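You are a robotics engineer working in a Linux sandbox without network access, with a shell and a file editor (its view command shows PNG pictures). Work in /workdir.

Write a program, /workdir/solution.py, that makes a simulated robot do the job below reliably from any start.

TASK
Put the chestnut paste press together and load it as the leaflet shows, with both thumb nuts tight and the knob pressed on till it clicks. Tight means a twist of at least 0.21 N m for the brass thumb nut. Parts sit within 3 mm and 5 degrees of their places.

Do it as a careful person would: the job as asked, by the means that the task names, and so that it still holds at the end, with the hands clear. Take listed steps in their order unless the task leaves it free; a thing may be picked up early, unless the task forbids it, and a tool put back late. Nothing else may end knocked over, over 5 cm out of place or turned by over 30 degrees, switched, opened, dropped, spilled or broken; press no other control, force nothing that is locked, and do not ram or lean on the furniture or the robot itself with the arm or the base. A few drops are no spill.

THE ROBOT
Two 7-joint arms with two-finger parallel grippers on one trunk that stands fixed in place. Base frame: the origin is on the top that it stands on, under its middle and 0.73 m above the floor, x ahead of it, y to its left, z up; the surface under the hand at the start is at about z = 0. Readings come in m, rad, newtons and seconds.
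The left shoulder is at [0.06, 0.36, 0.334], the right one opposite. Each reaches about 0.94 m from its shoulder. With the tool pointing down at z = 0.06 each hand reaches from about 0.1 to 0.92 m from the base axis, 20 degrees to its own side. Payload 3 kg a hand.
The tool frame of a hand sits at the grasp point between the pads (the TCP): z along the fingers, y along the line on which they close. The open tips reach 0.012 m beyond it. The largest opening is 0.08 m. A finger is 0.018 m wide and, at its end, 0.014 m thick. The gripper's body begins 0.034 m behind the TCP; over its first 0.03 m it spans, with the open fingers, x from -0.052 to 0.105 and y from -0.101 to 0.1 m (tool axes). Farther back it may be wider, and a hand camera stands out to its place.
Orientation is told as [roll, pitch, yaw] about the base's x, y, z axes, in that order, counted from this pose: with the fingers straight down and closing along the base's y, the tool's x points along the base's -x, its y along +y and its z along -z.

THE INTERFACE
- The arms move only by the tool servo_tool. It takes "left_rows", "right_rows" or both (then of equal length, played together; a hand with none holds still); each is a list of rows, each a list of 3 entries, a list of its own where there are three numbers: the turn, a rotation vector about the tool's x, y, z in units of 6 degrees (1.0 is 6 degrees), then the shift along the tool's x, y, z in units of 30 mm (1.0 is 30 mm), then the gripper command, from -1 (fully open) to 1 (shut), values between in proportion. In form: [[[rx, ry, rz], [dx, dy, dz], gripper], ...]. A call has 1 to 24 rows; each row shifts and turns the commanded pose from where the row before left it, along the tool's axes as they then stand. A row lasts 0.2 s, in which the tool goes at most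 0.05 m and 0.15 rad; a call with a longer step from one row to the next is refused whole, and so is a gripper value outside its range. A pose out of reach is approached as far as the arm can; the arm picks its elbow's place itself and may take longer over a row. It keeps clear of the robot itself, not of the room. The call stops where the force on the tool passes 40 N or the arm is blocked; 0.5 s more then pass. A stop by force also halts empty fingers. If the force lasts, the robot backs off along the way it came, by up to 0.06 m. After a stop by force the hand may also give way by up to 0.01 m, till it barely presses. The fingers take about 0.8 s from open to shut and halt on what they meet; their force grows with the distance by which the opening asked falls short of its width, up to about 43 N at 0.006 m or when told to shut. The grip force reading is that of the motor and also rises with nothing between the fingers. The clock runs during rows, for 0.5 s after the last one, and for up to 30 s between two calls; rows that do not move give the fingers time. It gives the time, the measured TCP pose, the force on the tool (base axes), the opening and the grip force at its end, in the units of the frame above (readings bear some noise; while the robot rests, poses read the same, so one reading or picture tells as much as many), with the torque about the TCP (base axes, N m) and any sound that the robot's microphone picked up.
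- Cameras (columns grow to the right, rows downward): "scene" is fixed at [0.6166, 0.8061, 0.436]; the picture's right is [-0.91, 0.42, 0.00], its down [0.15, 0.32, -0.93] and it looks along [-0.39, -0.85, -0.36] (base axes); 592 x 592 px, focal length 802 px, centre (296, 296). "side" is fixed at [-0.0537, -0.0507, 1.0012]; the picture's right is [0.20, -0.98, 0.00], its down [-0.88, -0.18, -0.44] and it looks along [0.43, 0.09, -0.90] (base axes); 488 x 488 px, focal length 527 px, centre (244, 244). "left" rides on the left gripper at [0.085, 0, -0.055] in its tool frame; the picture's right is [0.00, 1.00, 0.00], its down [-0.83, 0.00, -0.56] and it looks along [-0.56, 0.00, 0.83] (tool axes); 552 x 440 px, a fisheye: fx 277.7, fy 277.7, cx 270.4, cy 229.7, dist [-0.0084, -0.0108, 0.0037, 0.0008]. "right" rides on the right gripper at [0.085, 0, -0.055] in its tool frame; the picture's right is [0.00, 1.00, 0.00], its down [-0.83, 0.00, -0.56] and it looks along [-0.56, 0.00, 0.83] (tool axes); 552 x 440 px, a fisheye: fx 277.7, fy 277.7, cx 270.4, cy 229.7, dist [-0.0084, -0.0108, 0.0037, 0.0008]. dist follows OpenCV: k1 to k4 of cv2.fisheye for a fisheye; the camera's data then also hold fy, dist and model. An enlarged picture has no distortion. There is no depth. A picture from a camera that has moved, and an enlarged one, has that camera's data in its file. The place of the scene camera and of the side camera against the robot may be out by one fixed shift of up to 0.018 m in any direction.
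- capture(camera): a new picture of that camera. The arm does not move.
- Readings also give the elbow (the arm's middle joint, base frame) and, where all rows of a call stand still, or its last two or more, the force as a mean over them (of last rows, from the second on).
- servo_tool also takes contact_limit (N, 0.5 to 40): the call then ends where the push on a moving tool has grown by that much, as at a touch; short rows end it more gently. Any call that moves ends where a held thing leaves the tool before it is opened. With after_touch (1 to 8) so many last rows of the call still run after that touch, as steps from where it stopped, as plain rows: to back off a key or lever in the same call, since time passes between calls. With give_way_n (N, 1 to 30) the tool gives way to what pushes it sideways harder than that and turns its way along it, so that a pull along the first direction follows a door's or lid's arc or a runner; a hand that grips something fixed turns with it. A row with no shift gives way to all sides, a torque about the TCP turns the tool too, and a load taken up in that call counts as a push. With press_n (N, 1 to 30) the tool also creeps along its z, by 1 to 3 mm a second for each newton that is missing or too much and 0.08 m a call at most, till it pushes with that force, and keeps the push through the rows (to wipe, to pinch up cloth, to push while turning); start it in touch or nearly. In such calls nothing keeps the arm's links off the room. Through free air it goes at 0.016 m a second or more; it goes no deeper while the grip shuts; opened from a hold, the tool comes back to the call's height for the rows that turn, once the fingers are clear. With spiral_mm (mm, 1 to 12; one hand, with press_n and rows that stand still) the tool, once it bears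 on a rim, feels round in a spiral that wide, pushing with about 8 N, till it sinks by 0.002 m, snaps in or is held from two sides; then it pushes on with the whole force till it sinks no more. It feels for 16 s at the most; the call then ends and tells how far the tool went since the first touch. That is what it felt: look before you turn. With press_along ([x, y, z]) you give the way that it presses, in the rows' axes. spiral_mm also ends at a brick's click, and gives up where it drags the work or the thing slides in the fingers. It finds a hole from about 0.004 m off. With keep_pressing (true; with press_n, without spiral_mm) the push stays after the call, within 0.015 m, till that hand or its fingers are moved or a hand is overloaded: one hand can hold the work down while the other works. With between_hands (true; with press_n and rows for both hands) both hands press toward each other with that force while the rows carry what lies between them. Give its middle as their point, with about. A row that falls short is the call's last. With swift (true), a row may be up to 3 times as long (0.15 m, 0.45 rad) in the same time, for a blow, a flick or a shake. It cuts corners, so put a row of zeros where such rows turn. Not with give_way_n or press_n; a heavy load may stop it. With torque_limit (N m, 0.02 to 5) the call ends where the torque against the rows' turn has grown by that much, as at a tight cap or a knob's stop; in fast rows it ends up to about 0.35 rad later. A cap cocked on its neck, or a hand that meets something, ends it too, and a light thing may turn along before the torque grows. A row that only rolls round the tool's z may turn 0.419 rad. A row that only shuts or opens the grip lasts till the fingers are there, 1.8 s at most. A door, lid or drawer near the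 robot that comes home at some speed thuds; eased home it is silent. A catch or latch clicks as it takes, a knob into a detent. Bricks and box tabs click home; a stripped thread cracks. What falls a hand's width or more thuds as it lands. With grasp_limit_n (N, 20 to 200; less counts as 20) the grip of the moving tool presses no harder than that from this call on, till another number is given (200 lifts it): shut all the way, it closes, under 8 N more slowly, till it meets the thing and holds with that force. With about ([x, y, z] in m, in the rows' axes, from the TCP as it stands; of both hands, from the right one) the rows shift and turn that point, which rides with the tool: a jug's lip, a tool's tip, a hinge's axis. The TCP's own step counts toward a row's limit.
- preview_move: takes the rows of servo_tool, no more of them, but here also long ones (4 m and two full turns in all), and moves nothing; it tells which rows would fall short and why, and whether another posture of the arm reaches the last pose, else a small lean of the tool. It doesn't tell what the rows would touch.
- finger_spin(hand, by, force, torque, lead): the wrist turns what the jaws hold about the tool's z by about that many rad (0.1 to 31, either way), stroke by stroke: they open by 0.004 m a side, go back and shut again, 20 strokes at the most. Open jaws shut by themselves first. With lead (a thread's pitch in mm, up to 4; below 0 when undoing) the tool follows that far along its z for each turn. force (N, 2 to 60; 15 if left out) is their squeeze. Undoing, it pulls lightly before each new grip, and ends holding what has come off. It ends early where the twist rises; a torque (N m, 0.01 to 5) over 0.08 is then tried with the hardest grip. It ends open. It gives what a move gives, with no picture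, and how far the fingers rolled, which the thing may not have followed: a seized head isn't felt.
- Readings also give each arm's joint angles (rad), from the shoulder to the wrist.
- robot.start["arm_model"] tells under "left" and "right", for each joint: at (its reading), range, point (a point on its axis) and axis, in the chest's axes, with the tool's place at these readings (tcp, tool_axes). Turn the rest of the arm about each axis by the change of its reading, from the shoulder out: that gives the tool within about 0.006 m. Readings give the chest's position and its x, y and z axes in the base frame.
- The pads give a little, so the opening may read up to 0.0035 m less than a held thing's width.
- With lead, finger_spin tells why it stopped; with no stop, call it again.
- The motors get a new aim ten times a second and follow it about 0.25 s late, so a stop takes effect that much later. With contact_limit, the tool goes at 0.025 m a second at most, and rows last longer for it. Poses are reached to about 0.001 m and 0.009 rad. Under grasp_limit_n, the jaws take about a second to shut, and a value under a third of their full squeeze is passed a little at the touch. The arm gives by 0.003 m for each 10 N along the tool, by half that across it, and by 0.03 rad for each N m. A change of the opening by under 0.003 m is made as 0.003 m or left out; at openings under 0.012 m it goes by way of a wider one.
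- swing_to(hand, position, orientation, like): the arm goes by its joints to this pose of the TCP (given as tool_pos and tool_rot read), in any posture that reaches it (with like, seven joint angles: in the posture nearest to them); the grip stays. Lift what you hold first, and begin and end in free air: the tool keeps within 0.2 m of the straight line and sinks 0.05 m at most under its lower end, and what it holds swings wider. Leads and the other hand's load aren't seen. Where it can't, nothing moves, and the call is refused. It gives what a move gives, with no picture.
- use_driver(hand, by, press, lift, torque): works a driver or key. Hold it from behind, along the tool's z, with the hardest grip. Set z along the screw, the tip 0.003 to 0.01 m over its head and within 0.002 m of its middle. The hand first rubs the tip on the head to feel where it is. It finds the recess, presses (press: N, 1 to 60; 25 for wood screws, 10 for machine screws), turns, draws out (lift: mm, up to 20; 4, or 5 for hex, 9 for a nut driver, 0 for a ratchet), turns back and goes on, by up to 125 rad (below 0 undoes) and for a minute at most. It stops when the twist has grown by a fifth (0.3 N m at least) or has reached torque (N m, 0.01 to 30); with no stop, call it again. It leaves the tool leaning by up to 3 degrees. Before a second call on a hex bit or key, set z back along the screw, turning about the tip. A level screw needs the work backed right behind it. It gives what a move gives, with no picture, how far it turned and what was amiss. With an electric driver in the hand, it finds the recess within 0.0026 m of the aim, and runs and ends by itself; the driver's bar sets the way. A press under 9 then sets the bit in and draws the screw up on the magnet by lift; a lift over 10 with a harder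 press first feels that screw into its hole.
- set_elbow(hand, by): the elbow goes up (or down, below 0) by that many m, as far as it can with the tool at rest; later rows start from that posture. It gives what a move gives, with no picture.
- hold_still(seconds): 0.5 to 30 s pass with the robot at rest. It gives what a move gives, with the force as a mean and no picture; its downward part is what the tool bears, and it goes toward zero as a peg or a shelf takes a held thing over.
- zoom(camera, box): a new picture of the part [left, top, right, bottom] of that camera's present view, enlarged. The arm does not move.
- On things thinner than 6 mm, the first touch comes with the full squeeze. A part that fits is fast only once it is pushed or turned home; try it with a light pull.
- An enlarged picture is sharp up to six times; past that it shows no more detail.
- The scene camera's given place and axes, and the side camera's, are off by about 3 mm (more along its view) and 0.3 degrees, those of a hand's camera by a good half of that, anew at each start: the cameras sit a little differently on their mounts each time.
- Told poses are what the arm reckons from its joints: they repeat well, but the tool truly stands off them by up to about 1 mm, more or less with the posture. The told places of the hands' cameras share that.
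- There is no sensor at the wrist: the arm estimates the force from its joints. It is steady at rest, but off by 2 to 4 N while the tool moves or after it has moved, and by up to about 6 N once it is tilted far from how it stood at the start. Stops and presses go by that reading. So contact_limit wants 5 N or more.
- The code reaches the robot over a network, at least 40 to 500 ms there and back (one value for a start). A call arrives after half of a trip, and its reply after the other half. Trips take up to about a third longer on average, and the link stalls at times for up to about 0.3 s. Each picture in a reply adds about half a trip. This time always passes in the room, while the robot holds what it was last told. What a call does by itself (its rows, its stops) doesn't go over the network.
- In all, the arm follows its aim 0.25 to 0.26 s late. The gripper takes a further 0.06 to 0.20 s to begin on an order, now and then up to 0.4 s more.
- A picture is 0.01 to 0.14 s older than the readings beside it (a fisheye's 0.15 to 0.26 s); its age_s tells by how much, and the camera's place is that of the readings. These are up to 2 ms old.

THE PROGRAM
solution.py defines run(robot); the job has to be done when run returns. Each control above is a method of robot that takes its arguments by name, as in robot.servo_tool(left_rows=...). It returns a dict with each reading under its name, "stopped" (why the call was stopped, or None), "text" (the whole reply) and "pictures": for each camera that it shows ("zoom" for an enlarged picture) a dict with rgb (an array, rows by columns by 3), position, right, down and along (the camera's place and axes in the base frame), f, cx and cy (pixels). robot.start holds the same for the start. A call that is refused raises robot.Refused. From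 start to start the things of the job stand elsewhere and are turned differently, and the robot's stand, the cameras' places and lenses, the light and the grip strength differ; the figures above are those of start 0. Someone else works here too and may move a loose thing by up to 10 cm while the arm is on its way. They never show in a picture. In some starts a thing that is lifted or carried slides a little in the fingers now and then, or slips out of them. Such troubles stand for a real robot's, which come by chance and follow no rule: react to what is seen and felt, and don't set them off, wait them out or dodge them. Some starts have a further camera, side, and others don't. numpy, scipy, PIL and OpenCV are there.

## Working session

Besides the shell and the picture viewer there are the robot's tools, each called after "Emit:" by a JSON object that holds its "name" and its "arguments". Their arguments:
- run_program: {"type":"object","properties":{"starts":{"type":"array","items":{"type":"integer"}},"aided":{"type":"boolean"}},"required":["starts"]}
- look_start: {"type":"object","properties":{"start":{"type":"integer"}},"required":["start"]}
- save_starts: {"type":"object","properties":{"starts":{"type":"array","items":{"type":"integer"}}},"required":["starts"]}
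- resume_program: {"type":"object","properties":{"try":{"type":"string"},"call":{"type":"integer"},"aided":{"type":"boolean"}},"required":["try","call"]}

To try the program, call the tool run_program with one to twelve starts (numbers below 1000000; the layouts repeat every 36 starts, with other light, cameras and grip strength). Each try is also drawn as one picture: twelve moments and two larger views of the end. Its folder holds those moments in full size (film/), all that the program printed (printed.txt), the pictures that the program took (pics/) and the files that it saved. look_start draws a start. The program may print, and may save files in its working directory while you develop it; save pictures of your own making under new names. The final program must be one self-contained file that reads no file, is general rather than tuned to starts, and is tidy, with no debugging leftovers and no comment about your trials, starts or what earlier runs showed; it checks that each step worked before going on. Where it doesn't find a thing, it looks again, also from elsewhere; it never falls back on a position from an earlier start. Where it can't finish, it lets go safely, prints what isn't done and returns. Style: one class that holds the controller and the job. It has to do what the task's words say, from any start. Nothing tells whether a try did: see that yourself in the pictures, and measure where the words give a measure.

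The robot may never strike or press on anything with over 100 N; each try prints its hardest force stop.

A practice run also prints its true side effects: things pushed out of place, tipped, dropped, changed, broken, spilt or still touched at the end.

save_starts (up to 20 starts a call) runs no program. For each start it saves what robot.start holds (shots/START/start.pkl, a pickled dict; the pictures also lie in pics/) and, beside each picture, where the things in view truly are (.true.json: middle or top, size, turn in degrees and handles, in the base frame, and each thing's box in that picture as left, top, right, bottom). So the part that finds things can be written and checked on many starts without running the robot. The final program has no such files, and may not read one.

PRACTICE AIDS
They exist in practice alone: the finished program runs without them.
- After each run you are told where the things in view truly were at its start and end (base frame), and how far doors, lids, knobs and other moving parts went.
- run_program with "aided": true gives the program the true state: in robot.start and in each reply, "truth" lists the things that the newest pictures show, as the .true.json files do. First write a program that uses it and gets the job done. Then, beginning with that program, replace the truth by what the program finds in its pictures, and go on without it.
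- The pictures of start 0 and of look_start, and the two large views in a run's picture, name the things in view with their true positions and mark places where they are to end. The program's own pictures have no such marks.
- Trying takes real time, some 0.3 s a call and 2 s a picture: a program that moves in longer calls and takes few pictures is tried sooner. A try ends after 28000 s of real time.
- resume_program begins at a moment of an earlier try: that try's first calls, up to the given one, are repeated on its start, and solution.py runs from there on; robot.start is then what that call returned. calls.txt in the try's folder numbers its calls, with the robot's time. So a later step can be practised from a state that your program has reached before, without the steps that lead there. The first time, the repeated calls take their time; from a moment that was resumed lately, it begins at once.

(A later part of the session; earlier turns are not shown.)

```bash
cd /workdir && awk '/===== bar/{f=1} /===== bush/{f=0} f' runs/057_start84/trace.txt | grep -v "survey\|swing_straight<swing" | cut -c1-200 | head -150
```

```text
#199 304s rss 363 ===== barrel
#199 304s PLAN barrel cost 3.7 left tilt 0 pick 0.7 put 2.4  cpu 1
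#203 314s   . l grip [-364.   510.5  747.3]  w=60.8 F [ 0.7 -0.9 -0.4]   
#207 324s   . l hover [ 520.1 -138.7  312.8]  w=60.8 F [-0.9 -0.9  0.8]   
#208 324s   . hover ok l [ 520.1 -138.9   45. ] 0.7 [ 0.8  0.4 -0.   1.5  0.   1.2  1.3] [ 0.9  0.8 -0.   1.7  0.   0.7  1.3]
#209 324s PART barrel moved [0.4 0.9 0. ] like 0.48 ERR barrel [-0.9  0.6 -0. ] lean 0.2/0
#210 326s   . l go_down<take [ 521.  -138.9  111.2]  w=60.8 F [0.  0.  0.2]   
#211 328s   . l go_down<take [ 519.9 -138.2   87.4]  w=60.8 F [ 0.3 -0.6  0.2]   
#212 328s PART barrel moved [ 0.  -0.5  0. ] like 0.28 ERR barrel [-0.6  0.1 -0. ] lean 0.4/0
#213 330s   . l take [ 520.9 -138.2   67.9]  w=60.8 F [ 0.5 -0.6  0.6]   
#214 333s   . l take [ 520.  -138.3   44.4]  w=60.8 F [ 0.3  0.  -0.2]   
#215 334s   . l grip<take [ 520.  -138.3   44.4]  w=48.8 F [0.5 0.1 0.1]   
#216 337s   . l rise<fit_in [ 519.5 -138.9  312.4] u=268.0 w=48.8 F [-0.9  0.3 -0.3]   
#225 350s   . l hover<bring [320.1 141.6 312.9] u=268.5 w=48.8 F [-0.4 -0.3  0.6]   
#226 350s   . hover ok l [319.5 141.6 130. ] 2.4 [ 0.7 -0.6 -0.   2.7 -0.   1.1 -1.7] [ 0.7 -0.2 -0.   2.9 -0.   0.4 -1.7]
#227 350s LOAD barrel change [0.3 0.  0.7] [-0.2 -0.4 -0. ] sup 0.40 ERR barrel [-0.2  0.4 -1.8] lean 0.1/0 | prior barrel [-0.3  0.3 -1.1] lean 0.4/0
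#227 350s PRESS 8 moved [-0.2 -1.5 -1.8] 0.3 sup 0.84 ERR die [-0.6  0.9 -2.2] lean 0.1/0 REL [ 0.4 -0.5 -0.4]
#228 352s   . l go_down<look_over_seat [319.5 139.7 210.5] u=165.4 w=48.8 F [ 0.  -0.9 -0.7]   
#229 354s   . l go_down<look_over_seat [319.8 138.3 187.9] u=142.8 w=48.8 F [-0.2  0.1  0.2]   
#230 354s LOAD barrel change [ 0.2  0.  -0. ] [0.1 0.  0. ] sup 0.46 ERR barrel [-0.2  0.4 -1.5] lean 0.3/0 | prior barrel [-0.4  0.4 -1.5] lean 0.2/0
#230 354s PRESS 3 moved [ 0.   0.7 -0. ] -0.1 sup 0.81 ERR die [-0.3  0.  -1.8] lean 0.2/0 REL [ 0.1  0.4 -0.4]
#231 357s   . l pass_gate<insert [319.5 140.1 148.8] u=103.8 w=48.8 F [-0.2  0.4  0.2]   
#232 358s   . l pass_gate<insert [319.4 139.9 142.5] u=97.5 w=48.8 F [-0.6  0.8  0.4]   
#233 359s   . l pass_gate<insert [319.7 139.8 140.6] u=95.6 w=48.8 F [ 0.1 -0.2  0.2]   
#234 360s   . l pass_gate<insert [319.6 140.2 139. ] u=94.0 w=48.8 F [ 0.6 -0.6  0.2]   
#235 362s   . l lower_to<pass_gate [319.8 139.8 130.9] u=85.9 w=48.8 F [-0.2 -1.  -0.8]   
#236 363s   . l slide_home<insert [319.7 140.6 130.6] u=85.6 w=48.8 F [-0.2 -0.9 -0.8]   
#237 364s   . l lower_to<slide_home [319.7 140.7 129.5] u=84.5 w=48.8 F [ 0.2 -1.  -0.5]   
#238 365s   . l grip<let_go [319.7 140.7 129.5]  w=56.9 F [ 0.  -0.9  0. ]   
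#239 367s   . l let_go<fit_in [319.6 141.1 154.9]  w=56.9 F [-0.5 -0.2  0.4]   
#240 369s   . l fit_in [319.  140.8 199.8]  w=56.9 F [ 0.3  0.4 -0.4]   
#241 369s SEAT barrel sup 0.59 off [ 0.4  0.6 -2.6] ERR barrel [-0.3  0.3 -2.6] lean 0.0/0
#242 371s   . l rise<inspect [318.7 141.3 277. ]  w=56.9 F [ 0.3 -0.6  0.4]   
#242 371s rss 363 ===== paste
#242 371s PLAN paste cost 2.0 right tilt 0 pick 0.7 put 0.7  cpu 1
#247 384s   . r grip [  91.8 -808.6  747.3]  w=48.4 F [-0.9 -0.9 -0.5]   
#251 392s   . r hover [216.8 254.4 305. ]  w=48.4 F [-0.5 -0.7 -0.3]   
#252 392s   . hover ok r [216.8 254.5  37. ] 0.7 [ 1.3  0.3  0.   1.8 -0.   1.1 -1.5] [ 1.3  0.7  0.   1.9 -0.   0.6 -1.5]
#253 392s PART paste moved [ 0.  -0.3  0. ] like 0.65 ERR paste [ 0.4 -1.4 -0.5] lean 0.2/0
#254 395s   . r go_down<take [217.3 253.8  95.8]  w=48.4 F [-2.2  0.5 -0.9]   
#255 397s   . r go_down<take [216.9 254.7  72.2]  w=48.4 F [-1.6  0.2  0.1]   
#256 397s PART paste moved [-0.5 -0.3  0. ] like 0.34 ERR paste [ 0.1 -0.9 -0.5] lean 0.3/0
#257 399s   . r take [216.4 253.9  52.4]  w=48.4 F [-0.8 -0.4  0.3]   
#258 401s   . r take [216.3 254.1  37.6]  w=48.4 F [-0.5 -0.4  0.1]   
#259 402s   . r grip<pinch [216.3 254.1  37.5]  w=44.5 F [-0.5 -0.4  0.1]   
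#260 403s   . r grip<pinch [216.3 254.1  37.5]  w=38.6 F [-0.5 -0.4  0.1]   
#261 405s   . r grip<pinch [216.3 254.1  37.5]  w=33.5 F [-0.4 -0.3  0.2]   
#262 406s   . r grip<pinch [216.3 254.1  37.5]  w=33.5 F [-0.4 -0.2  0.2]   
#266 412s   . r rise<fit_in [215.3 252.1 305. ] u=267.5 w=33.5 F [-1.  -0.2 -1.1]   
#271 417s   . r hover<bring [319.  141.  305.3] u=267.8 w=33.5 F [-1.8  0.2 -0.4]   
#272 417s   . hover ok r [319.1 140.4 149. ] 0.7 [ 1.1  0.1  0.   2.1 -0.   1.  -1.6] [ 1.1  0.3  0.   2.2 -0.   0.7 -1.6]
#273 417s LOAD paste change [ 0.4 -0.1  0. ] [0.1 0.2 0. ] sup 0.55 ERR paste [ 0.8  0.  -0.1] lean 0.2/0 | prior paste [ 0.4  0.1 -0.1] lean 0.0/0
#273 417s PRESS 8 moved [ 0.7  0.8 -1.6] 0.0 sup 0.68 ERR barrel [ 0.1 -1.6 -1.9] lean 0.3/0 REL [ 0.8  1.6 -1.8]
#274 420s   . r go_down<look_over_seat [319.9 141.9 238.1] u=200.6 w=33.5 F [-0.3 -0.4 -1. ]   
#275 421s   . r go_down<look_over_seat [320.  142.2 214.3] u=176.8 w=33.5 F [-0.4 -1.1 -0.7]   
#276 421s LOAD paste change [ 0.6  0.  -0.1] [-0.  -0.2 -0. ] sup 0.42 ERR paste [ 1.  -0.5 -0.6] lean 0.5/1 | prior paste [ 0.5 -0.5 -0.7] lean 0.2/1
#276 421s PRESS 3 moved [-0.1  0.2  0.2] -0.0 sup 0.67 ERR barrel [-0.7 -0.9 -1.7] lean 0.2/0 REL [ 1.7  0.4 -1.1]
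#277 424s   . r pass_gate<insert [318.1 142.7 184.4] u=147.0 w=33.5 F [ 0.2  0.1 -0.8]   
#278 425s   . r pass_gate<insert [318.8 142.8 178.5] u=141.1 w=33.5 F [ 0.   0.2 -0.9]   
#279 426s   . r pass_gate<insert [318.5 142.6 175.3] u=137.9 w=33.5 F [-0.3 -0.2 -0.6]   
#280 427s   . r pass_gate<insert [318.9 142.7 173.7] u=136.3 w=33.5 F [-0.3 -0.4 -0.9]   
#281 429s   . r lower_to<pass_gate [318.9 142.  165.1] u=127.7 w=33.5 F [-0.7  0.2 -1.5]   
#282 430s   . r slide_home<insert [318.9 141.2 165.1] u=127.7 w=33.5 F [-0.7  0.4 -1.4]   
#283 431s   . r lower_to<slide_home [319.1 141.4 153.4] u=116.0 w=33.5 F [-0.7  0.7 -1.5]   
#284 433s   . r lower_to<slide_home [319.3 141.3 149.7] u=112.3 w=33.5 F [-0.2  1.  -0.7]   
#285 434s   . r grip<let_go [319.3 141.3 149.5]  w=44.9 F [-0.2  1.  -0.3]   
#286 435s   . r let_go<fit_in [318.8 141.1 166.9]  w=44.9 F [-0.1  0.8 -0.1]   
#287 437s   . r fit_in [319.  141.2 212.3]  w=44.9 F [-1.3  0.5 -1. ]   
#288 437s SEAT paste sup 0.52 off [-0.2 -0.7 -1.5] ERR paste [ 0.6 -0.8 -1. ] lean 0.4/0
#289 440s   . r rise<inspect [319.2 141.1 276.2]  w=44.9 F [-0.6 -0.3 -0.1]   
#289 440s rss 363 ===== piston
#289 440s PLAN piston cost 3.1 left tilt 0 pick 0.7 put 1.8  cpu 1
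#293 452s   . l grip [-300.   629.6  746.7]  w=23.8 F [-1.  -0.4  0.6]   
#297 461s   . l hover [ 305.1 -149.3  337. ]  w=23.8 F [-0.3  0.4 -0.4]   
#298 461s   . hover ok l [ 304.9 -149.4   69. ] 0.7 [ 1.1  0.  -0.   2.   0.   1.1 -1.1] [ 1.1  0.5 -0.   2.2  0.   0.5 -1.1]
#299 461s PART piston moved [-0.1 -0.4  0. ] like 0.66 ERR piston [-0.1  1.1 -0.5] lean 0.1/0
#300 464s   . l go_down<take [ 304.8 -150.2  146.2]  w=23.8 F [-0.5 -0.7 -0.3]   
#301 466s   . l go_down<take [ 304.4 -149.1  122.1]  w=23.8 F [-0.4  0.7  0.8]   
#302 466s PART piston moved [-0.6 -0.2  0. ] like 0.53 ERR piston [-0.6  0.7 -0.5] lean 0.2/0
#303 468s   . l take [ 304.2 -149.7  101.9]  w=23.8 F [ 0.2 -0.9  0.3]   
#304 471s   . l take [ 304.9 -150.    68.9]  w=23.8 F [ 0.5 -1.5  0.3]   
#305 472s   . l grip<take [ 304.5 -149.8   68.8]  w=11.7 F [ 0.4 -1.   0.1]   
#306 475s   . l rise<fit_in [ 305.4 -150.6  337.4] u=268.6 w=11.7 F [-0.7 -1.4 -0.3]   
#315 485s   . l hover<bring [319.3 140.7 337.4] u=268.6 w=11.7 F [-0.2  0.  -0.9]   
#316 485s   . hover ok l [319.7 141.2 197. ] 1.8 [ 0.7 -0.7 -0.   2.7 -0.   1.1 -0.4] [ 0.7 -0.4 -0.   2.9 -0.   0.7 -0.4]
#317 485s LOAD piston change [0.5 0.2 0.7] [ 0.1  0.2 -0. ] sup 0.62 ERR piston [-0.6 -0.1 -1.3] lean 0.3/0 | prior piston [-1.3 -0.2 -0.5] lean 0.2/0
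#317 485s PRESS 8 moved [ 0.3 -0.9 -2.5] -0.1 sup 0.73 ERR barrel [-1.4  0.8 -3. ] lean 0.4/0 REL [ 0.7 -0.9 -1.7]
#318 488s   . l go_down<look_over_seat [321.9 140.1 271.4] u=201.9 w=11.7 F [ 0.  -0.6  0.5]   
#319 489s   . l go_down<look_over_seat [320.8 140.  248.5] u=179.0 w=11.7 F [-0.6 -0.1  0.5]   
#320 489s LOAD piston change [ 0.  -0.1  0. ] [-0.1 -0.  -0. ] sup 0.61 ERR piston [-0.9  0.2 -0.8] lean 0.1/0 | prior piston [-0.9  0.3 -0.8] lean 0.1/0
#320 489s PRESS 3 moved [-0.6  0.4  0.5] -0.1 sup 0.65 ERR barrel [-0.7  0.4 -2.1] lean 0.2/0 REL [-0.1 -0.2 -1.2]
#321 492s   . l pass_gate<insert [321.  139.8 216.7] u=147.2 w=11.7 F [-0.2  0.1 -0.3]   
#322 493s   . l pass_gate<insert [320.8 140.1 209.9] u=140.4 w=11.7 F [-0.2 -0.6 -0.7]   
#323 494s   . l pass_gate<insert [321.2 139.7 208.1] u=138.6 w=11.7 F [-0.6 -0.6 -1.3]   
#324 495s   . l pass_gate<insert [320.7 140.  205.3] u=135.8 w=11.7 F [ 0.1 -0.7 -0.6]   
#325 497s   . l lower_to<pass_gate [320.8 140.2 198. ] u=128.5 w=11.7 F [-0.7 -0.9 -0.3]   
#326 498s   . l slide_home<insert [319.5 140.6 197.7] u=128.2 w=11.7 F [-0.4 -1.1 -0.7]   
#327 499s   . l lower_to<slide_home [318.8 140.5 197.4] u=127.9 w=11.7 F [ 0.1 -1.4 -0.6]   
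#328 501s   . l grip<let_go [318.9 140.6 197.4]  w=19.9 F [-0.2 -1.2 -0.3]   
#329 503s   . l let_go<fit_in [318.7 140.9 232.7]  w=19.9 F [-1.2 -0.3 -0.3]   
#330 505s   . l fit_in [318.7 141.  277.6]  w=19.9 F [-0.4 -1.4 -0.3]   
#331 505s SEAT piston sup 0.62 off [-0.7  0.2 -1.7] ERR piston [ 0.2  0.  -1.2] lean 0.2/0
#331 505s rss 363 ===== sleeve
#331 505s PLAN sleeve cost 8.4 left tilt 0 pick 1.4 put 6.9  cpu 1
#331 505s PLAN sleeve cost 7.6 right tilt 12 pick 1.1 put 3.4  cpu 1
#336 519s   . r grip [-271.4 -663.8  747.2]  w=29.6 F [-0.9 -0.7 -1.3]   
#341 529s   . r hover [414.4 358.8 351.1]  w=29.6 F [-0.9  0.5 -0.2]   
#342 529s   . hover ok r [414.4 358.6  96.6] 1.1 [ 1.1  0.8 -0.   0.9 -0.   1.2  0.1] [ 1.1  1.  -0.   1.2 -0.   0.7  0.1]
#343 529s PART sleeve moved [0.1 0.2 0. ] like 0.73 ERR sleeve [-1.1 -0.4 -0.2] lean 0.1/0
#344 532s   . r go_down<take [414.2 357.7 155.3]  w=29.6 F [-0.9  1.   0.3]   
#345 534s   . r go_down<take [414.1 358.2 130. ]  w=29.6 F [-0.1  0.6 -1.6]   
#346 534s PART sleeve moved [-0.2  0.1  0. ] like 0.65 ERR sleeve [-1.2 -0.2 -0.2] lean 0.1/0
#347 536s   . r take [414.3 359.4 111.3]  w=29.6 F [-1.3 -0.3 -0.4]   
#348 538s   . r take [414.1 359.2  96.9]  w=29.6 F [-1.3 -0.3 -0.4]   
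#349 539s   . r grip<take [414.2 359.1  96.9]  w=16.0 F [-1.2 -0.4 -0.3]   
#350 542s   . r rise<fit_in [414.3 358.7 353.1] u=268.2 w=16.0 F [-0.6  0.  -1.2]   
#358 551s   . r hover<bring [256.5 135.3 351.1] u=266.2 w=16.0 F [-0.5  0.1 -1.6]   
#359 551s   . hover ok r [257.  135.3 154.6] 3.4 [ 1.2 -0.2  0.   2.3 -0.   0.8  0.1] [ 1.2  0.2 -0.   2.4 -0.   0.3  0.1]
#360 551s LOAD sleeve change [0.1 0.8 0.1] [ 0.5 -0.1 -0.1] sup 0.53 ERR sleeve [-0.2  0.2 -0.2] lean 0.5/1 | prior sleeve [-0.3 -0.2 -0.1] lean 0.2/1
#360 551s PRESS 8 moved [ 1.1  0.5 -2. ] 0.1 sup 0.69 ERR base [ 0.1 -0.8 -2. ] lean 0.5/0 dyaw 0.0 REL [-0.3  1.  -1.9]
#361 554s   . r go_down<look_over_seat [257.8 135.1 316.6] u=231.6 w=16.0 F [-0.7  0.   0.3]   
#362 555s   . r go_down<look_over_seat [256.9 135.5 292.5] u=207.5 w=16.0 F [-0.7 -0.3 -0.3]   
#363 555s LOAD sleeve change [ 0.2  0.  -0.1] [ 0.1  0.1 -0. ] sup 0.63 ERR sleeve [-0.   0.5 -0.5] lean 0.4/0 | prior sleeve [-0.3  0.5 -0.6] lean 0.4/0
#363 555s PRESS 3 moved [-0.6 -0.5  0.5] -0.1 sup 0.68 ERR base [ 0.1 -0.5 -1.5] lean 0.3/0 dyaw -0.0 REL [-0.1  1.  -1. ]
#364 558s   . r pass_gate<insert [257.1 136.2 275.1] u=190.2 w=16.0 F [-1.3  0.2 -0.1]   
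#365 559s   . r pass_gate<insert [256.9 136.6 268.3] u=183.4 w=16.0 F [-0.7  0.1 -0.4]   
#366 560s   . r pass_gate<insert [256.8 136.5 266.9] u=182.0 w=16.0 F [-0.9 -0.1 -0.2]   
#367 561s   . r pass_gate<insert [257.8 135.5 263.8] u=178.9 w=16.0 F [-1.5  0.  -0.6]   
#368 563s   . r lower_to<pass_gate [257.  136.  256.3] u=171.4 w=16.0 F [-1.7 -0.7 -0.6]   
#369 568s   . r lower_to<slide_home [256.9 136.1 157.6] u=72.7 w=16.0 F [-2.  -1.  -0.4]   
#370 569s   . r lower_to<slide_home [257.3 136.2 155.1] u=70.2 w=16.0 F [-1.7 -0.9 -0.3]   
#371 570s   . r grip<let_go [257.3 136.2 155. ]  w=26.1 F [-1.5 -0.8  0. ]   
#372 572s   . r let_go<fit_in [257.2 136.2 171.8]  w=26.1 F [-0.3 -1.5 -0.5]   
#373 574s   . r fit_in [257.5 135.8 216.9]  w=26.1 F [-0.6 -1.1 -0.8]   
#374 574s SEAT sleeve sup 0.59 off [ 0.1 -0.2 -0.3] ERR sleeve [ 0.2  0.2 -0.2] lean 0.1/0
#375 576s   . r rise<inspect [257.4 135.8 278.1]  w=26.1 F [-1.4  0.2 -1. ]   
#375 576s rss 363 ===== sleeve
#375 576s PLAN sleeve cost 5.9 left tilt 0 pick 1.4 put 3.8  cpu 1
#379 586s   . l grip [-239.9  694.9  747.5]  w=29.6 F [0.8 0.1 0. ]   
#382 593s   . l hover [419.7 415.4 351.9]  w=29.6 F [-0.2 -0.9  0.6]   
#383 593s   . hover ok l [420.7 415.2  95. ] 1.4 [-0.2 -0.6  0.   2.6  0.   1.1 -1.5] [-0.1  0.  -0.   2.8  0.   0.3 -1.5]
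#384 593s PART sleeve moved [-0.1 -0.1  0. ] like 0.82 ERR sleeve [-0.   0.6  0. ] lean 0.1/0
#385 596s   . l go_down<take [421.8 415.  154. ]  w=29.6 F [-0.2 -0.3  0.3]   
#386 598s   . l go_down<take [420.3 415.1 131.5]  w=29.6 F [ 0.9 -0.3 -0.3]   
#387 598s PART sleeve moved [-0.4  0.4  0. ] like 0.40 ERR sleeve [0.5 0.2 0. ] lean 0.1/0
#388 600s   . l take [420.3 415.3 111. ]  w=29.6 F [-0.1  0.   1.3]   
#389 602s   . l take [420.1 415.6  95.1]  w=29.6 F [-0.2 -0.1  1.2]   
#390 603s   . l grip<take [420.  415.6  95.1]  w=16.0 F [-0.3  0.   1.3]   
#391 607s   . l rise<fit_in [421.1 416.7 350.1] u=267.0 w=16.0 F [ 0.  -0.8 -0.6]   
#400 617s   . l hover<bring [382.1 144.5 350.5] u=267.4 w=16.0 F [ 0.4  0.2 -0.5]   
```

```bash
cd /workdir && ls && wc -l src/*.py
```

```text
dev
pics
runs
shots
solution.py
src
start0
    97 src/a_geom.py
   126 src/b_kin.py
   197 src/c_parts.py
   106 src/d_room.py
   259 src/e_vision.py
   264 src/f_find.py
   223 src/g_plan.py
   951 src/h_job.py
  2223 total
```

```bash
cd /workdir && grep -n "def \|^class " src/h_job.py
```

```text
26:class Job:
29:    def __init__(self, robot):
58:    def pose(self, hand=None):
63:    def opening(self, hand=None):
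66:    def bearing(self):
70:    def joints(self, hand=None):
73:    def command(self, name, **arguments):
87:    def slackened(self):
90:    def grip_force(self):
97:    def note_fall(self, part):
101:    def check_load(self):
109:    def written(self, rows):
115:    def play(self, rows, **options):
119:    def rows_to(self, goal, pace):
125:    def glide(self, goal, pace, settle=False, **options):
135:    def lift(self, height, pace, **options):
138:    def grip(self, opening, **options):
142:    def skin(self):
147:    def maps(self, hand, angle=None, without=None):
156:    def swing(self, goal):
166:    def swing_straight(self, start, goal):
185:    def rise(self):
197:    def waits(self, hand, angle):
200:    def waiting_angle(self, hand, poses):
207:    def use(self, hand, angle=PARKED[0]):
221:    def view(self, picture):
226:    def zoom(self, middle, half):
232:    def look_at(self, points):
238:    def set_camera_right(self):
243:    def survey(self):
279:    def choose(self, views, kind, allowed):
284:        def trust(part):
288:        def rank(part):
314:    def find_press(self, views):
325:    def find_parts(self, views):
341:    def sight_part(self, part):
351:    def sight_load(self, view=None, others=()):
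368:    def sight_press(self, points, reach):
380:    def sight_seat(self, step):
397:    def seat_of(self, step, gate=-1):
404:    def blame(self, way):
409:    def best_descent(self, maps, hand, step, stances, grasp, gap, screw=False):
424:    def free_places(self, part, reserved=False):
431:    def plan(self, step, part, reserved=False):
440:        def descent(stop, hand, angle, spot, tilt):
445:        def leg(start, end):
473:    def plan_turn(self, step, part, reserved):
500:    def imagined(self, base, gone):
507:    def clearings(self, part):
513:    def tracks(self):
528:    def plan_drag(self, option):
546:    def plan_room(self, step, part, options):
564:    def before_sill(self, tool):
567:    def go_down(self, tool):
576:    def hover(self, way):
587:    def bring(self, put):
597:    def overlap(self, part, tool):
601:    def take(self, step, part, pick):
627:    def found_again(self, kind):
631:    def pinch(self, width):
642:    def drag(self, plan):
657:    def held(self):
660:    def underside(self):
663:    def lower_to(self, height, pace, force):
668:    def let_go(self):
676:    def set_down(self, put):
688:    def held_seat(self, step, gate):
695:    def look_over_seat(self, step):
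710:    def pass_gate(self, step, gate, nudges):
725:    def insert(self, step, put):
742:    def slide_home(self, step):
753:    def roll(self, angle, sink=0.0, pace=0.38, **options):
760:    def stroke(self, step, height, angle, pace, torque):
777:    def screw_down(self, step, thread):
795:    def press_home(self, step):
813:    def inspect(self, step):
822:    def accept(self, step, part):
832:    def search_seat(self, step):
846:    def carry_out(self, step):
883:    def fit_in(self, step, put):
900:    def free_hand(self):
910:    def get_ready(self):
917:    def attempt(self, action, subject):
929:    def advance(self):
936:    def run(self):
950:def run(robot):
```

```bash
cd /workdir && sed -n 1,400p src/h_job.py
```

```text
# ----------------------------------------------------------------------------------------------
# The job
# ----------------------------------------------------------------------------------------------

# Where each hand camera looks at the table from (x, y, yaw), first and when that isn't enough.
STATIONS = [{"left": [(360, 520, 0), (450, 180, 0), (220, 140, 0)],
             "right": [(360, -480, 0), (450, -180, 0), (220, -140, 0)]},
            {"left": [(260, 680, -40), (470, 380, -60), (380, 60, -30)],
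             "right": [(260, -640, 40), (470, -380, 60), (380, -60, 30)]}]
SEARCH_ORDER = ["shelf", "bar", "ring", "die", "paste", "bush", "nut", "knob", "piston", "sleeve", "cup", "barrel"]
GRIP_LIMITS = {"cup": 20, "ring": 20, "barrel": 20, "nut": 36}
SEAT_SUPPORTS = {"ring": 0.55, "barrel": 0.27, "piston": 0.42}
DRAG_OPENING = 48
OVER_PISTON = 182
THREAD_LEAD = 1.25 / (2 * np.pi)
THREAD = 6 * 2 * np.pi
TIGHT, JAMMED = 0.24, 0.8
NUDGES = [[(0, 0, 0)], [(0, 0, 0), *circle(1.3, count=4)], [(0, 0, 0), *circle(2.2, count=6)]]
ATTEMPTS = 12
REFUSED, TROUBLED = 25, 6
STILL = np.zeros((2, 3))


class Job:
    """Drives the robot through the leaflet. A move that goes wrong raises RuntimeError."""

    def __init__(self, robot):
        self.robot = robot
        self.readings = robot.start
        self.asked = {hand: self.opening(hand) for hand in SIDES}
        self.fisheyes = {hand: lens_of(robot.start["pictures"][hand]) for hand in SIDES}
        self.told_mounts = {hand: inverse(self.pose(hand)) @ told_eye(robot.start["pictures"][hand])
                            for hand in SIDES}
        self.mounts = {}
        self.room = Record(heights=np.float32(2000) * (CELLS[..., 0] > UNSEEN_FROM), brink=UNSEEN_FROM,
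                           holders=np.zeros(MAP_SIZE, bool))
        self.loose = []
        self.press = []
        self.to_do = list(LEAFLET)
        self.hand = "left"
        self.load = None
        self.clicked = False
        self.lost = True
        self.own_ground = np.ones(MAP_SIZE, bool)
        self.backdrop = []
        self.fallen = {}
        self.doubts = []
        self.way = None
        self.shunned = []
        self.unseen = None
        self.troubles = 0
        self.fresh = False

    # Readings and plain moves of the working hand

    def pose(self, hand=None):
        hand = hand or self.hand
        axes = Rotation.from_euler("xyz", self.readings[hand + "_tool_rot"]).as_matrix() @ FINGERS_DOWN
        return frame(1000 * np.array(self.readings[hand + "_tool_pos"]), axes)

    def opening(self, hand=None):
        return 1000 * self.readings[(hand or self.hand) + "_opening"]

    def bearing(self):
        """The upward force on the tool."""
        return self.readings[self.hand + "_contact_force"][2]

    def joints(self, hand=None):
        return np.array(self.readings[(hand or self.hand) + "_joint angles"])

    def command(self, name, **arguments):
        """Tells whether the call ended early: as the grip slackened, or at a touch or a twist that
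        it was asked to feel for."""
        self.readings = getattr(self.robot, name)(**arguments)
        self.clicked |= "snap" in str(self.readings.get("heard"))
        stopped = self.readings["stopped"]
        if self.load and self.opening() < self.load.opening - 3:
            self.check_load()
            self.load.opening = self.opening()
            raise RuntimeError("it has shifted in the fingers")
        if stopped and "asked" not in stopped and not self.slackened():
            raise RuntimeError(stopped)
        return bool(stopped)

    def slackened(self):
        return "left the tool" in str(self.readings["stopped"])

    def grip_force(self):
        forces = []
        for _ in range(3):
            self.readings = self.robot.hold_still(seconds=0.5)
            forces.append(self.readings[self.hand + "_gripper_force"])
        return np.mean(forces)

    def note_fall(self, part):
        """Notes the last known place of a part that may come to lie any way up, and that of its twin."""
        self.fallen[part.kind] = [other.pose[:2, 3] for other in [part, *self.loose] if other.kind == part.kind]

    def check_load(self):
        """Makes sure that the load is still felt in the fingers, or else seen there."""
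        if self.load and (self.grip_force() < 0.3 or self.opening() < 1.5):
            if self.opening() < 1.5 or self.sight_load().support < 0.35:
                self.note_fall(self.held())
                self.load = self.way = None
                raise RuntimeError("it has slipped out of the fingers")

    def written(self, rows):
        """Rows, each a turn and a shift in the tool's axes, as the robot takes them."""
        grip = float(np.clip(1 - self.asked[self.hand] / 40, -1, 1))
        return {self.hand + "_rows": [[(np.array(turn) / (6 * DEG)).tolist(), (np.array(shift) / 30).tolist(), grip]
                                      for turn, shift in rows]}

    def play(self, rows, **options):
        return any(self.command("servo_tool", **self.written(rows[first:first + 24]), **options)
                   for first in range(0, len(rows), 24))

    def rows_to(self, goal, pace):
        start = self.pose()
        turn, way = turn_between(start, goal), goal[:3, 3] - start[:3, 3]
        count = int(max(norm(way) / pace, norm(turn) / 0.12)) + 1
        return [(turn / count, way @ start[:3, :3] @ turned(turn * row / count) / count) for row in range(count)]

    def glide(self, goal, pace, settle=False, **options):
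        """Moves the tool straight to a pose, by pace a row."""
        touched = self.play(self.rows_to(goal, pace) + [STILL] * 2 * settle, **options)
        if self.slackened():
            self.check_load()
            return self.glide(goal, pace, settle, **options)
        if not touched and norm(self.pose()[:3, 3] - goal[:3, 3]) > 6 + pace / 2:
            raise RuntimeError("the arm fell short of its aim")
        return touched

    def lift(self, height, pace, **options):
        return self.glide(raised(self.pose(), height), pace, **options)

    def grip(self, opening, **options):
        self.asked[self.hand] = min(opening, 80)
        self.play([STILL], **options)

    def skin(self):
        """Points on the hand and its load, in the tool's frame."""
        load = [bounds(Record(kind=self.load.part.kind, pose=inverse(self.load.grasp)), 0)] if self.load else []
        return np.vstack([hand_skin(self.opening())[::2], *load])

    def maps(self, hand, angle=None, without=None):
        """What one hand has to keep clear of, with the other arm waiting at an angle."""
        heights = self.room.heights.copy()
        stamp_idle_arm(heights, OTHER[hand], angle or self.joints(OTHER[hand])[0])
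        for part in self.loose + self.press:
            if part is not without:
                stamp_part(heights, part.kind, part.pose)
        return maps_of(heights, self.room.brink)

    def swing(self, goal):
        """Swings to a posture, if need be from higher up; tells whether there was a clear way."""
        chain = route(self.maps(self.hand), self.hand, self.joints(), goal, self.skin())
        if not chain and self.pose()[2, 3] < TALLEST + 140:
            self.lift(100, 30)
            return self.swing(goal)
        for joints in chain:
            self.swing_straight(self.joints(), joints)
        return bool(chain)

    def swing_straight(self, start, goal):
        """Swings from one posture to another; with a load in short swings, which don't fling it if it
        slips. Close to itself the robot only lets the tool glide."""
        pose = forward(self.hand, goal)
        way = norm((pose - forward(self.hand, start))[:3, 3])
        if stray(self.hand, start, goal) < 140 and (way < 60 or not self.load):
            try:
                angles = Rotation.from_matrix(pose[:3, :3] @ FINGERS_DOWN).as_euler("xyz")
                while self.command("swing_to", hand=self.hand, position=(pose[:3, 3] / 1000).tolist(),
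                                   orientation=angles.tolist(), like=goal.tolist()):
                    self.check_load()
                return
            except self.robot.Refused:
                if abs(goal - start).max() < 0.3:
                    self.glide(pose, 25)
                    return
        self.swing_straight(start, (start + goal) / 2)
        self.swing_straight((start + goal) / 2, goal)

    def rise(self):
        """Takes the hand and its load up, slowly at first, until they clear everything."""
        points = apply(self.pose(), self.skin())
        height, rows = TALLEST - FINGER_TIP - points[:, 2].min(), []
        for way, pace in (((0, 0, min(height, 32)), 8), (way_out(self.room.brink, points), 8),
                          ((0, 0, max(height - 32, 0)), 30)):
            count = int(np.ceil(norm(way) / pace))
            rows += [((0, 0, 0), way @ self.pose()[:3, :3] / max(count, 1))] * count
        if height > 2 and self.play(rows):
            self.check_load()
            self.rise()

    def waits(self, hand, angle):
        return abs((self.joints(hand) - np.r_[angle, PARKED[1:]]) / (1, 2, 2, 2, 2, 2, 2)).max() < 0.25

    def waiting_angle(self, hand, poses):
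        """The angle at which an arm waits so that its shoulder housing is out of the way of some poses."""
        x, y = min((pose[:2, 3] - shoulder(hand)[:2] for pose in poses), key=norm)
        away = np.arctan2(SIDES[hand] * y, x) - np.pi
        angle = PARKED[0] if np.hypot(x, y) > 340 else round(float(np.clip(away, -2.8, -1.3)), 1)
        return self.joints(hand)[0] if self.waits(hand, angle) else angle

    def use(self, hand, angle=PARKED[0]):
        """Makes one hand the working one; the other arm goes to wait at an angle."""
        other = OTHER[hand]
        if not self.waits(other, angle):
            self.hand = hand
            if norm((self.pose()[:3, 3] - shoulder(other))[:2]) < 300:
                self.swing(np.r_[READY, self.joints()[6]])
            self.hand = other
            if not self.swing(np.r_[angle, PARKED[1:]]):
                raise RuntimeError("the other arm can't get out of the way")
        self.hand = hand

    # Looking

    def view(self, picture):
        view = view_of(picture, told_eye(picture) @ inverse(self.told_mounts[self.hand]), self.mounts[self.hand])
        mask_hand(view, self.opening())
        return view

    def zoom(self, middle, half):
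        """An enlarged picture of a part of the hand camera's view."""
        middle = np.clip(middle, half, self.fisheyes[self.hand].size - half)
        box = np.r_[middle - half, middle + half].astype(float)
        return self.robot.zoom(camera=self.hand, box=box.tolist())["pictures"]["zoom"]

    def look_at(self, points):
        eye = self.pose() @ self.mounts[self.hand]
        pixels = through(self.fisheyes[self.hand], apply(inverse(eye), points))
        low, high = pixels.min(0), pixels.max(0)
        return self.view(self.zoom((low + high) / 2, np.clip(max(high - low) / 2, 48, 170)))

    def set_camera_right(self):
        told = self.told_mounts[self.hand]
        picture = self.zoom(self.fisheyes[self.hand].centre + (0, 105), np.array([160, 65]))
        self.mounts[self.hand] = shifted(told, -mount_error(view_of(picture, told_eye(picture) @ inverse(told), told)))

    def survey(self):
        """Maps the table and finds the base and the parts that are still to be fitted. The pictures,
        without these parts, are kept as the backdrop against which one that falls is looked for."""
        wide, close = [], []
        for stations in STATIONS:
            for hand in sorted(SIDES, key=lambda hand: hand != self.hand):
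                self.use(hand)
                self.grip(80)
                for x, y, yaw in stations[hand]:
                    axes = tool_axes(yaw * DEG, 22 * DEG)
                    tool = frame((x, y, 450) - axes @ self.told_mounts[hand][:3, 3], axes)
                    if not self.swing(easiest_posture(hand, tool)[0]):
                        raise RuntimeError("there is no clear way for the arm")
                    self.play([STILL])
                    if hand not in self.mounts:
                        self.set_camera_right()
                    wide.append(self.view(self.robot.capture(camera=hand)["pictures"][hand]))
                    close.append(self.view(self.zoom(self.fisheyes[hand].centre - (0, 60), 150)))
            self.room = room_of(wide, self.room.holders)
            for view in close:
                mask_leaflets(view, self.room)
            sure = self.find_press(close) and self.find_parts(close)
            if sure and self.troubles < 3:
                break
        if not self.press:
            raise RuntimeError("the base is not to be seen")
        for part in self.press[:1] + self.loose:
            take_out(self.room, part)
        if sure and self.own_ground.all():
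            self.own_ground = grown(self.room.bare, 4) | np.any([footprint(part, 80) for part in self.loose], 0)
        if not self.fallen:
            self.backdrop = close
            for view, part in product(close, self.loose):
                mask_out(view, bounds(part, 12))
        self.lost = False

    def choose(self, views, kind, allowed):
        """The likeliest part of a kind on the allowed cells; None if nothing is like it."""
        looks, fallen, found = LOOKS[kind], kind in self.fallen, []
        doubts = [doubt.view for doubt in self.doubts if doubt.kind == kind]

        def trust(part):
            belied = any(sighted(view, part, (), 0.5, fallen) is None for view in doubts[-3:])
            return 0.6 ** belied * (1 if fallen or lean_of(part.pose) < FALLEN else 0.6)

        def rank(part):
            way = min((norm(part.pose[:2, 3] - place) for place in self.fallen.get(kind, ())), default=0)
            return part.likeness * (1 + 1 / (1 + (way / 250) ** 2))

        usual, toppled = [(z, 0) for z in looks.rests], [(0, lean) for lean in looks.leans]
        table = allowed & ~footprint(self.press[0], 5)
        searches = [(table, usual), (table, toppled)]
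        if fallen:
            perches = allowed & grown(self.room.holders | footprint(self.press[0], 0), SHAPES[kind].radius)
            near = np.any([norm(CELLS[..., :2] - place) < 160 for place in self.fallen[kind]], 0)
            searches = [(table & near, usual + toppled), (table & ~near, usual + toppled),
                        (perches, product(PERCHES, [0, *looks.leans]))]
            views = views + doubts[-1:]
        for cells, rests in searches:
            for part in find(views, kind, cells, rests, self.backdrop if fallen else ()):
                if part.likeness > 0.4 * looks.usual:
                    part.likeness *= trust(part)
                    found.append(part)
            best = max(found, key=rank, default=None)
            if best and rank(best) > 1.3 * looks.usual:
                break
        if best and (doubts or fallen):
            rests = sorted([best, *other_rests(views, best)], key=lambda part: -crispness(views, part))[:6]
            best.pose = max(rests, key=lambda part: trust(part) * crispness(views, part) + 0.03 * (part is best)).pose
        return best

    def find_press(self, views):
        """Finds the base, with whatever is fitted to it; tells whether its place is known."""
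        covered, best = cv2.blur(self.room.bare.astype(np.float32), (41, 41)) < 0.8, 0.3
        for base in self.press[:1] + find(views, "base", self.room.within & covered, [(0, 0)]):
            press = moved_press(self.press or [base], base.pose)
            fit(views, [group(press, (3, 3, 2, 0, 0, 3))], reaches=(2, 1.5, 1, 1))
            score = likeness(views, press[0], press)
            if score > best:
                self.press, best = moved_press(press, levelled(press[0].pose)), score
        return bool(self.press)

    def find_parts(self, views):
        """Tells whether all parts were found beyond doubt."""
        self.loose, sure = [], 0
        for kind in sorted((step.kind for step in self.to_do),
                           key=lambda kind: (kind in self.fallen, SEARCH_ORDER.index(kind))):
            allowed = self.room.within & self.own_ground
            for other in self.loose:
                allowed &= ~footprint(other, 0.7 * (SHAPES[kind].slab or (0, SHAPES[kind].radius))[1])
            part = self.choose(views, kind, allowed)
            if part:
                part.pose = settled(part)
                self.loose.append(part)
                sights = sum(in_sight(view, part.pose[:3, 3]) for view in views)
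                sure += part.likeness > 0.65 * LOOKS[kind].usual and (sights > 2 or kind not in self.fallen)
        return sure == len(self.to_do)

    def sight_part(self, part):
        """Measures where a loose part stands, from close by."""
        others = [other for other in [*self.loose, *self.press, POLE_FOOT] if other is not part]
        view = self.look_at(bounds(part, 10))
        pose = sighted(view, part, others, 0.5 * 0.85 ** len(self.doubts), part.kind in self.fallen)
        if pose is None:
            self.doubts.append(Record(kind=part.kind, view=view))
            raise RuntimeError(f"the {part.kind} is not where it was")
        part.pose = pose

    def sight_load(self, view=None, others=()):
        """Measures how the load sits in the fingers, if it is to be made out there."""
        load, view = self.load, view or self.look_at(bounds(self.held(), 12))
        squeeze = view.tool @ np.diag([1, load.opening / load.step.width if load.part.kind == "paste" else 1, 1, 1])
        kept = Record(kind=load.part.kind, pose=squeeze @ inverse(load.grasp))
        shift = best_shift(view, [kept], lattice((12, 0, 12), 0.6) @ view.tool[:3, :3].T, others)
        slid = Record(kind=kept.kind, pose=shifted(kept.pose, shift))
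        for body in (kept, slid):
            fit([view], [group([body], (1.5, 0.7, 1.5, 0.7, 2, 0.7 if SHAPES[body.kind].slab else 0))], others)
            body.support = support(view, [body], others)
        seen = slid if slid.support > 1.1 * kept.support else kept
        seen.sure = seen.support > max(0.2, 0.4 * 0.9 ** self.troubles * (seen.kind == "ring"))
        if seen.sure:
            held = inverse(squeeze) @ seen.pose
            load.grasp = inverse(frame(held[:3, 3], Rotation.from_matrix(held[:3, :3]).as_matrix()))
        return seen

    def sight_press(self, points, reach):
        """Measures where the press and the load are, in one picture of some points."""
        view = self.look_at(np.vstack([points, bounds(self.held(), 5)]))
        held = self.sight_load(view, self.press)
        if not held.sure:
            self.check_load()
            raise RuntimeError("it does not sit right in the fingers")
        seen = press_in(view, self.press, reach, [held])
        if support(view, seen, [held]) < 0.2:
            raise RuntimeError("the press is not where it was")
        self.press = seen

    def sight_seat(self, step):
        """The part that sits in a step's seat or is caught just above it; None if none is seen."""
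        part = seated(step, self.press[0].pose)
        view = self.look_at(bounds(part, 20))
        *self.press, home = press_in(view, self.press + [part], 3)
        shift = best_shift(view, [home], lattice((3, 3, 12), 0.7) + (0, 0, 13), self.press)
        caught = Record(kind=step.kind, pose=shifted(home.pose, shift))
        fit([view], [group([caught], (1, 1, 1.5, 2, 2, 0.5 if SHAPES[step.kind].slab else 0))], self.press)
        for part in (home, caught):
            part.support = support(view, [part], self.press)
        least = SEAT_SUPPORTS.get(step.kind, 0.33)
        if caught.support > max(1.2 * home.support + 0.03, least + 0.08):
            return caught
        return home if home.support > least else None

    # Planning

    def seat_of(self, step, gate=-1):
        """Where a step's part sits when it is in line with one of its gates."""
        kind, height = step.gates[gate]
        guide = next((part for part in self.press if part.kind == kind), self.press[0]).pose
```

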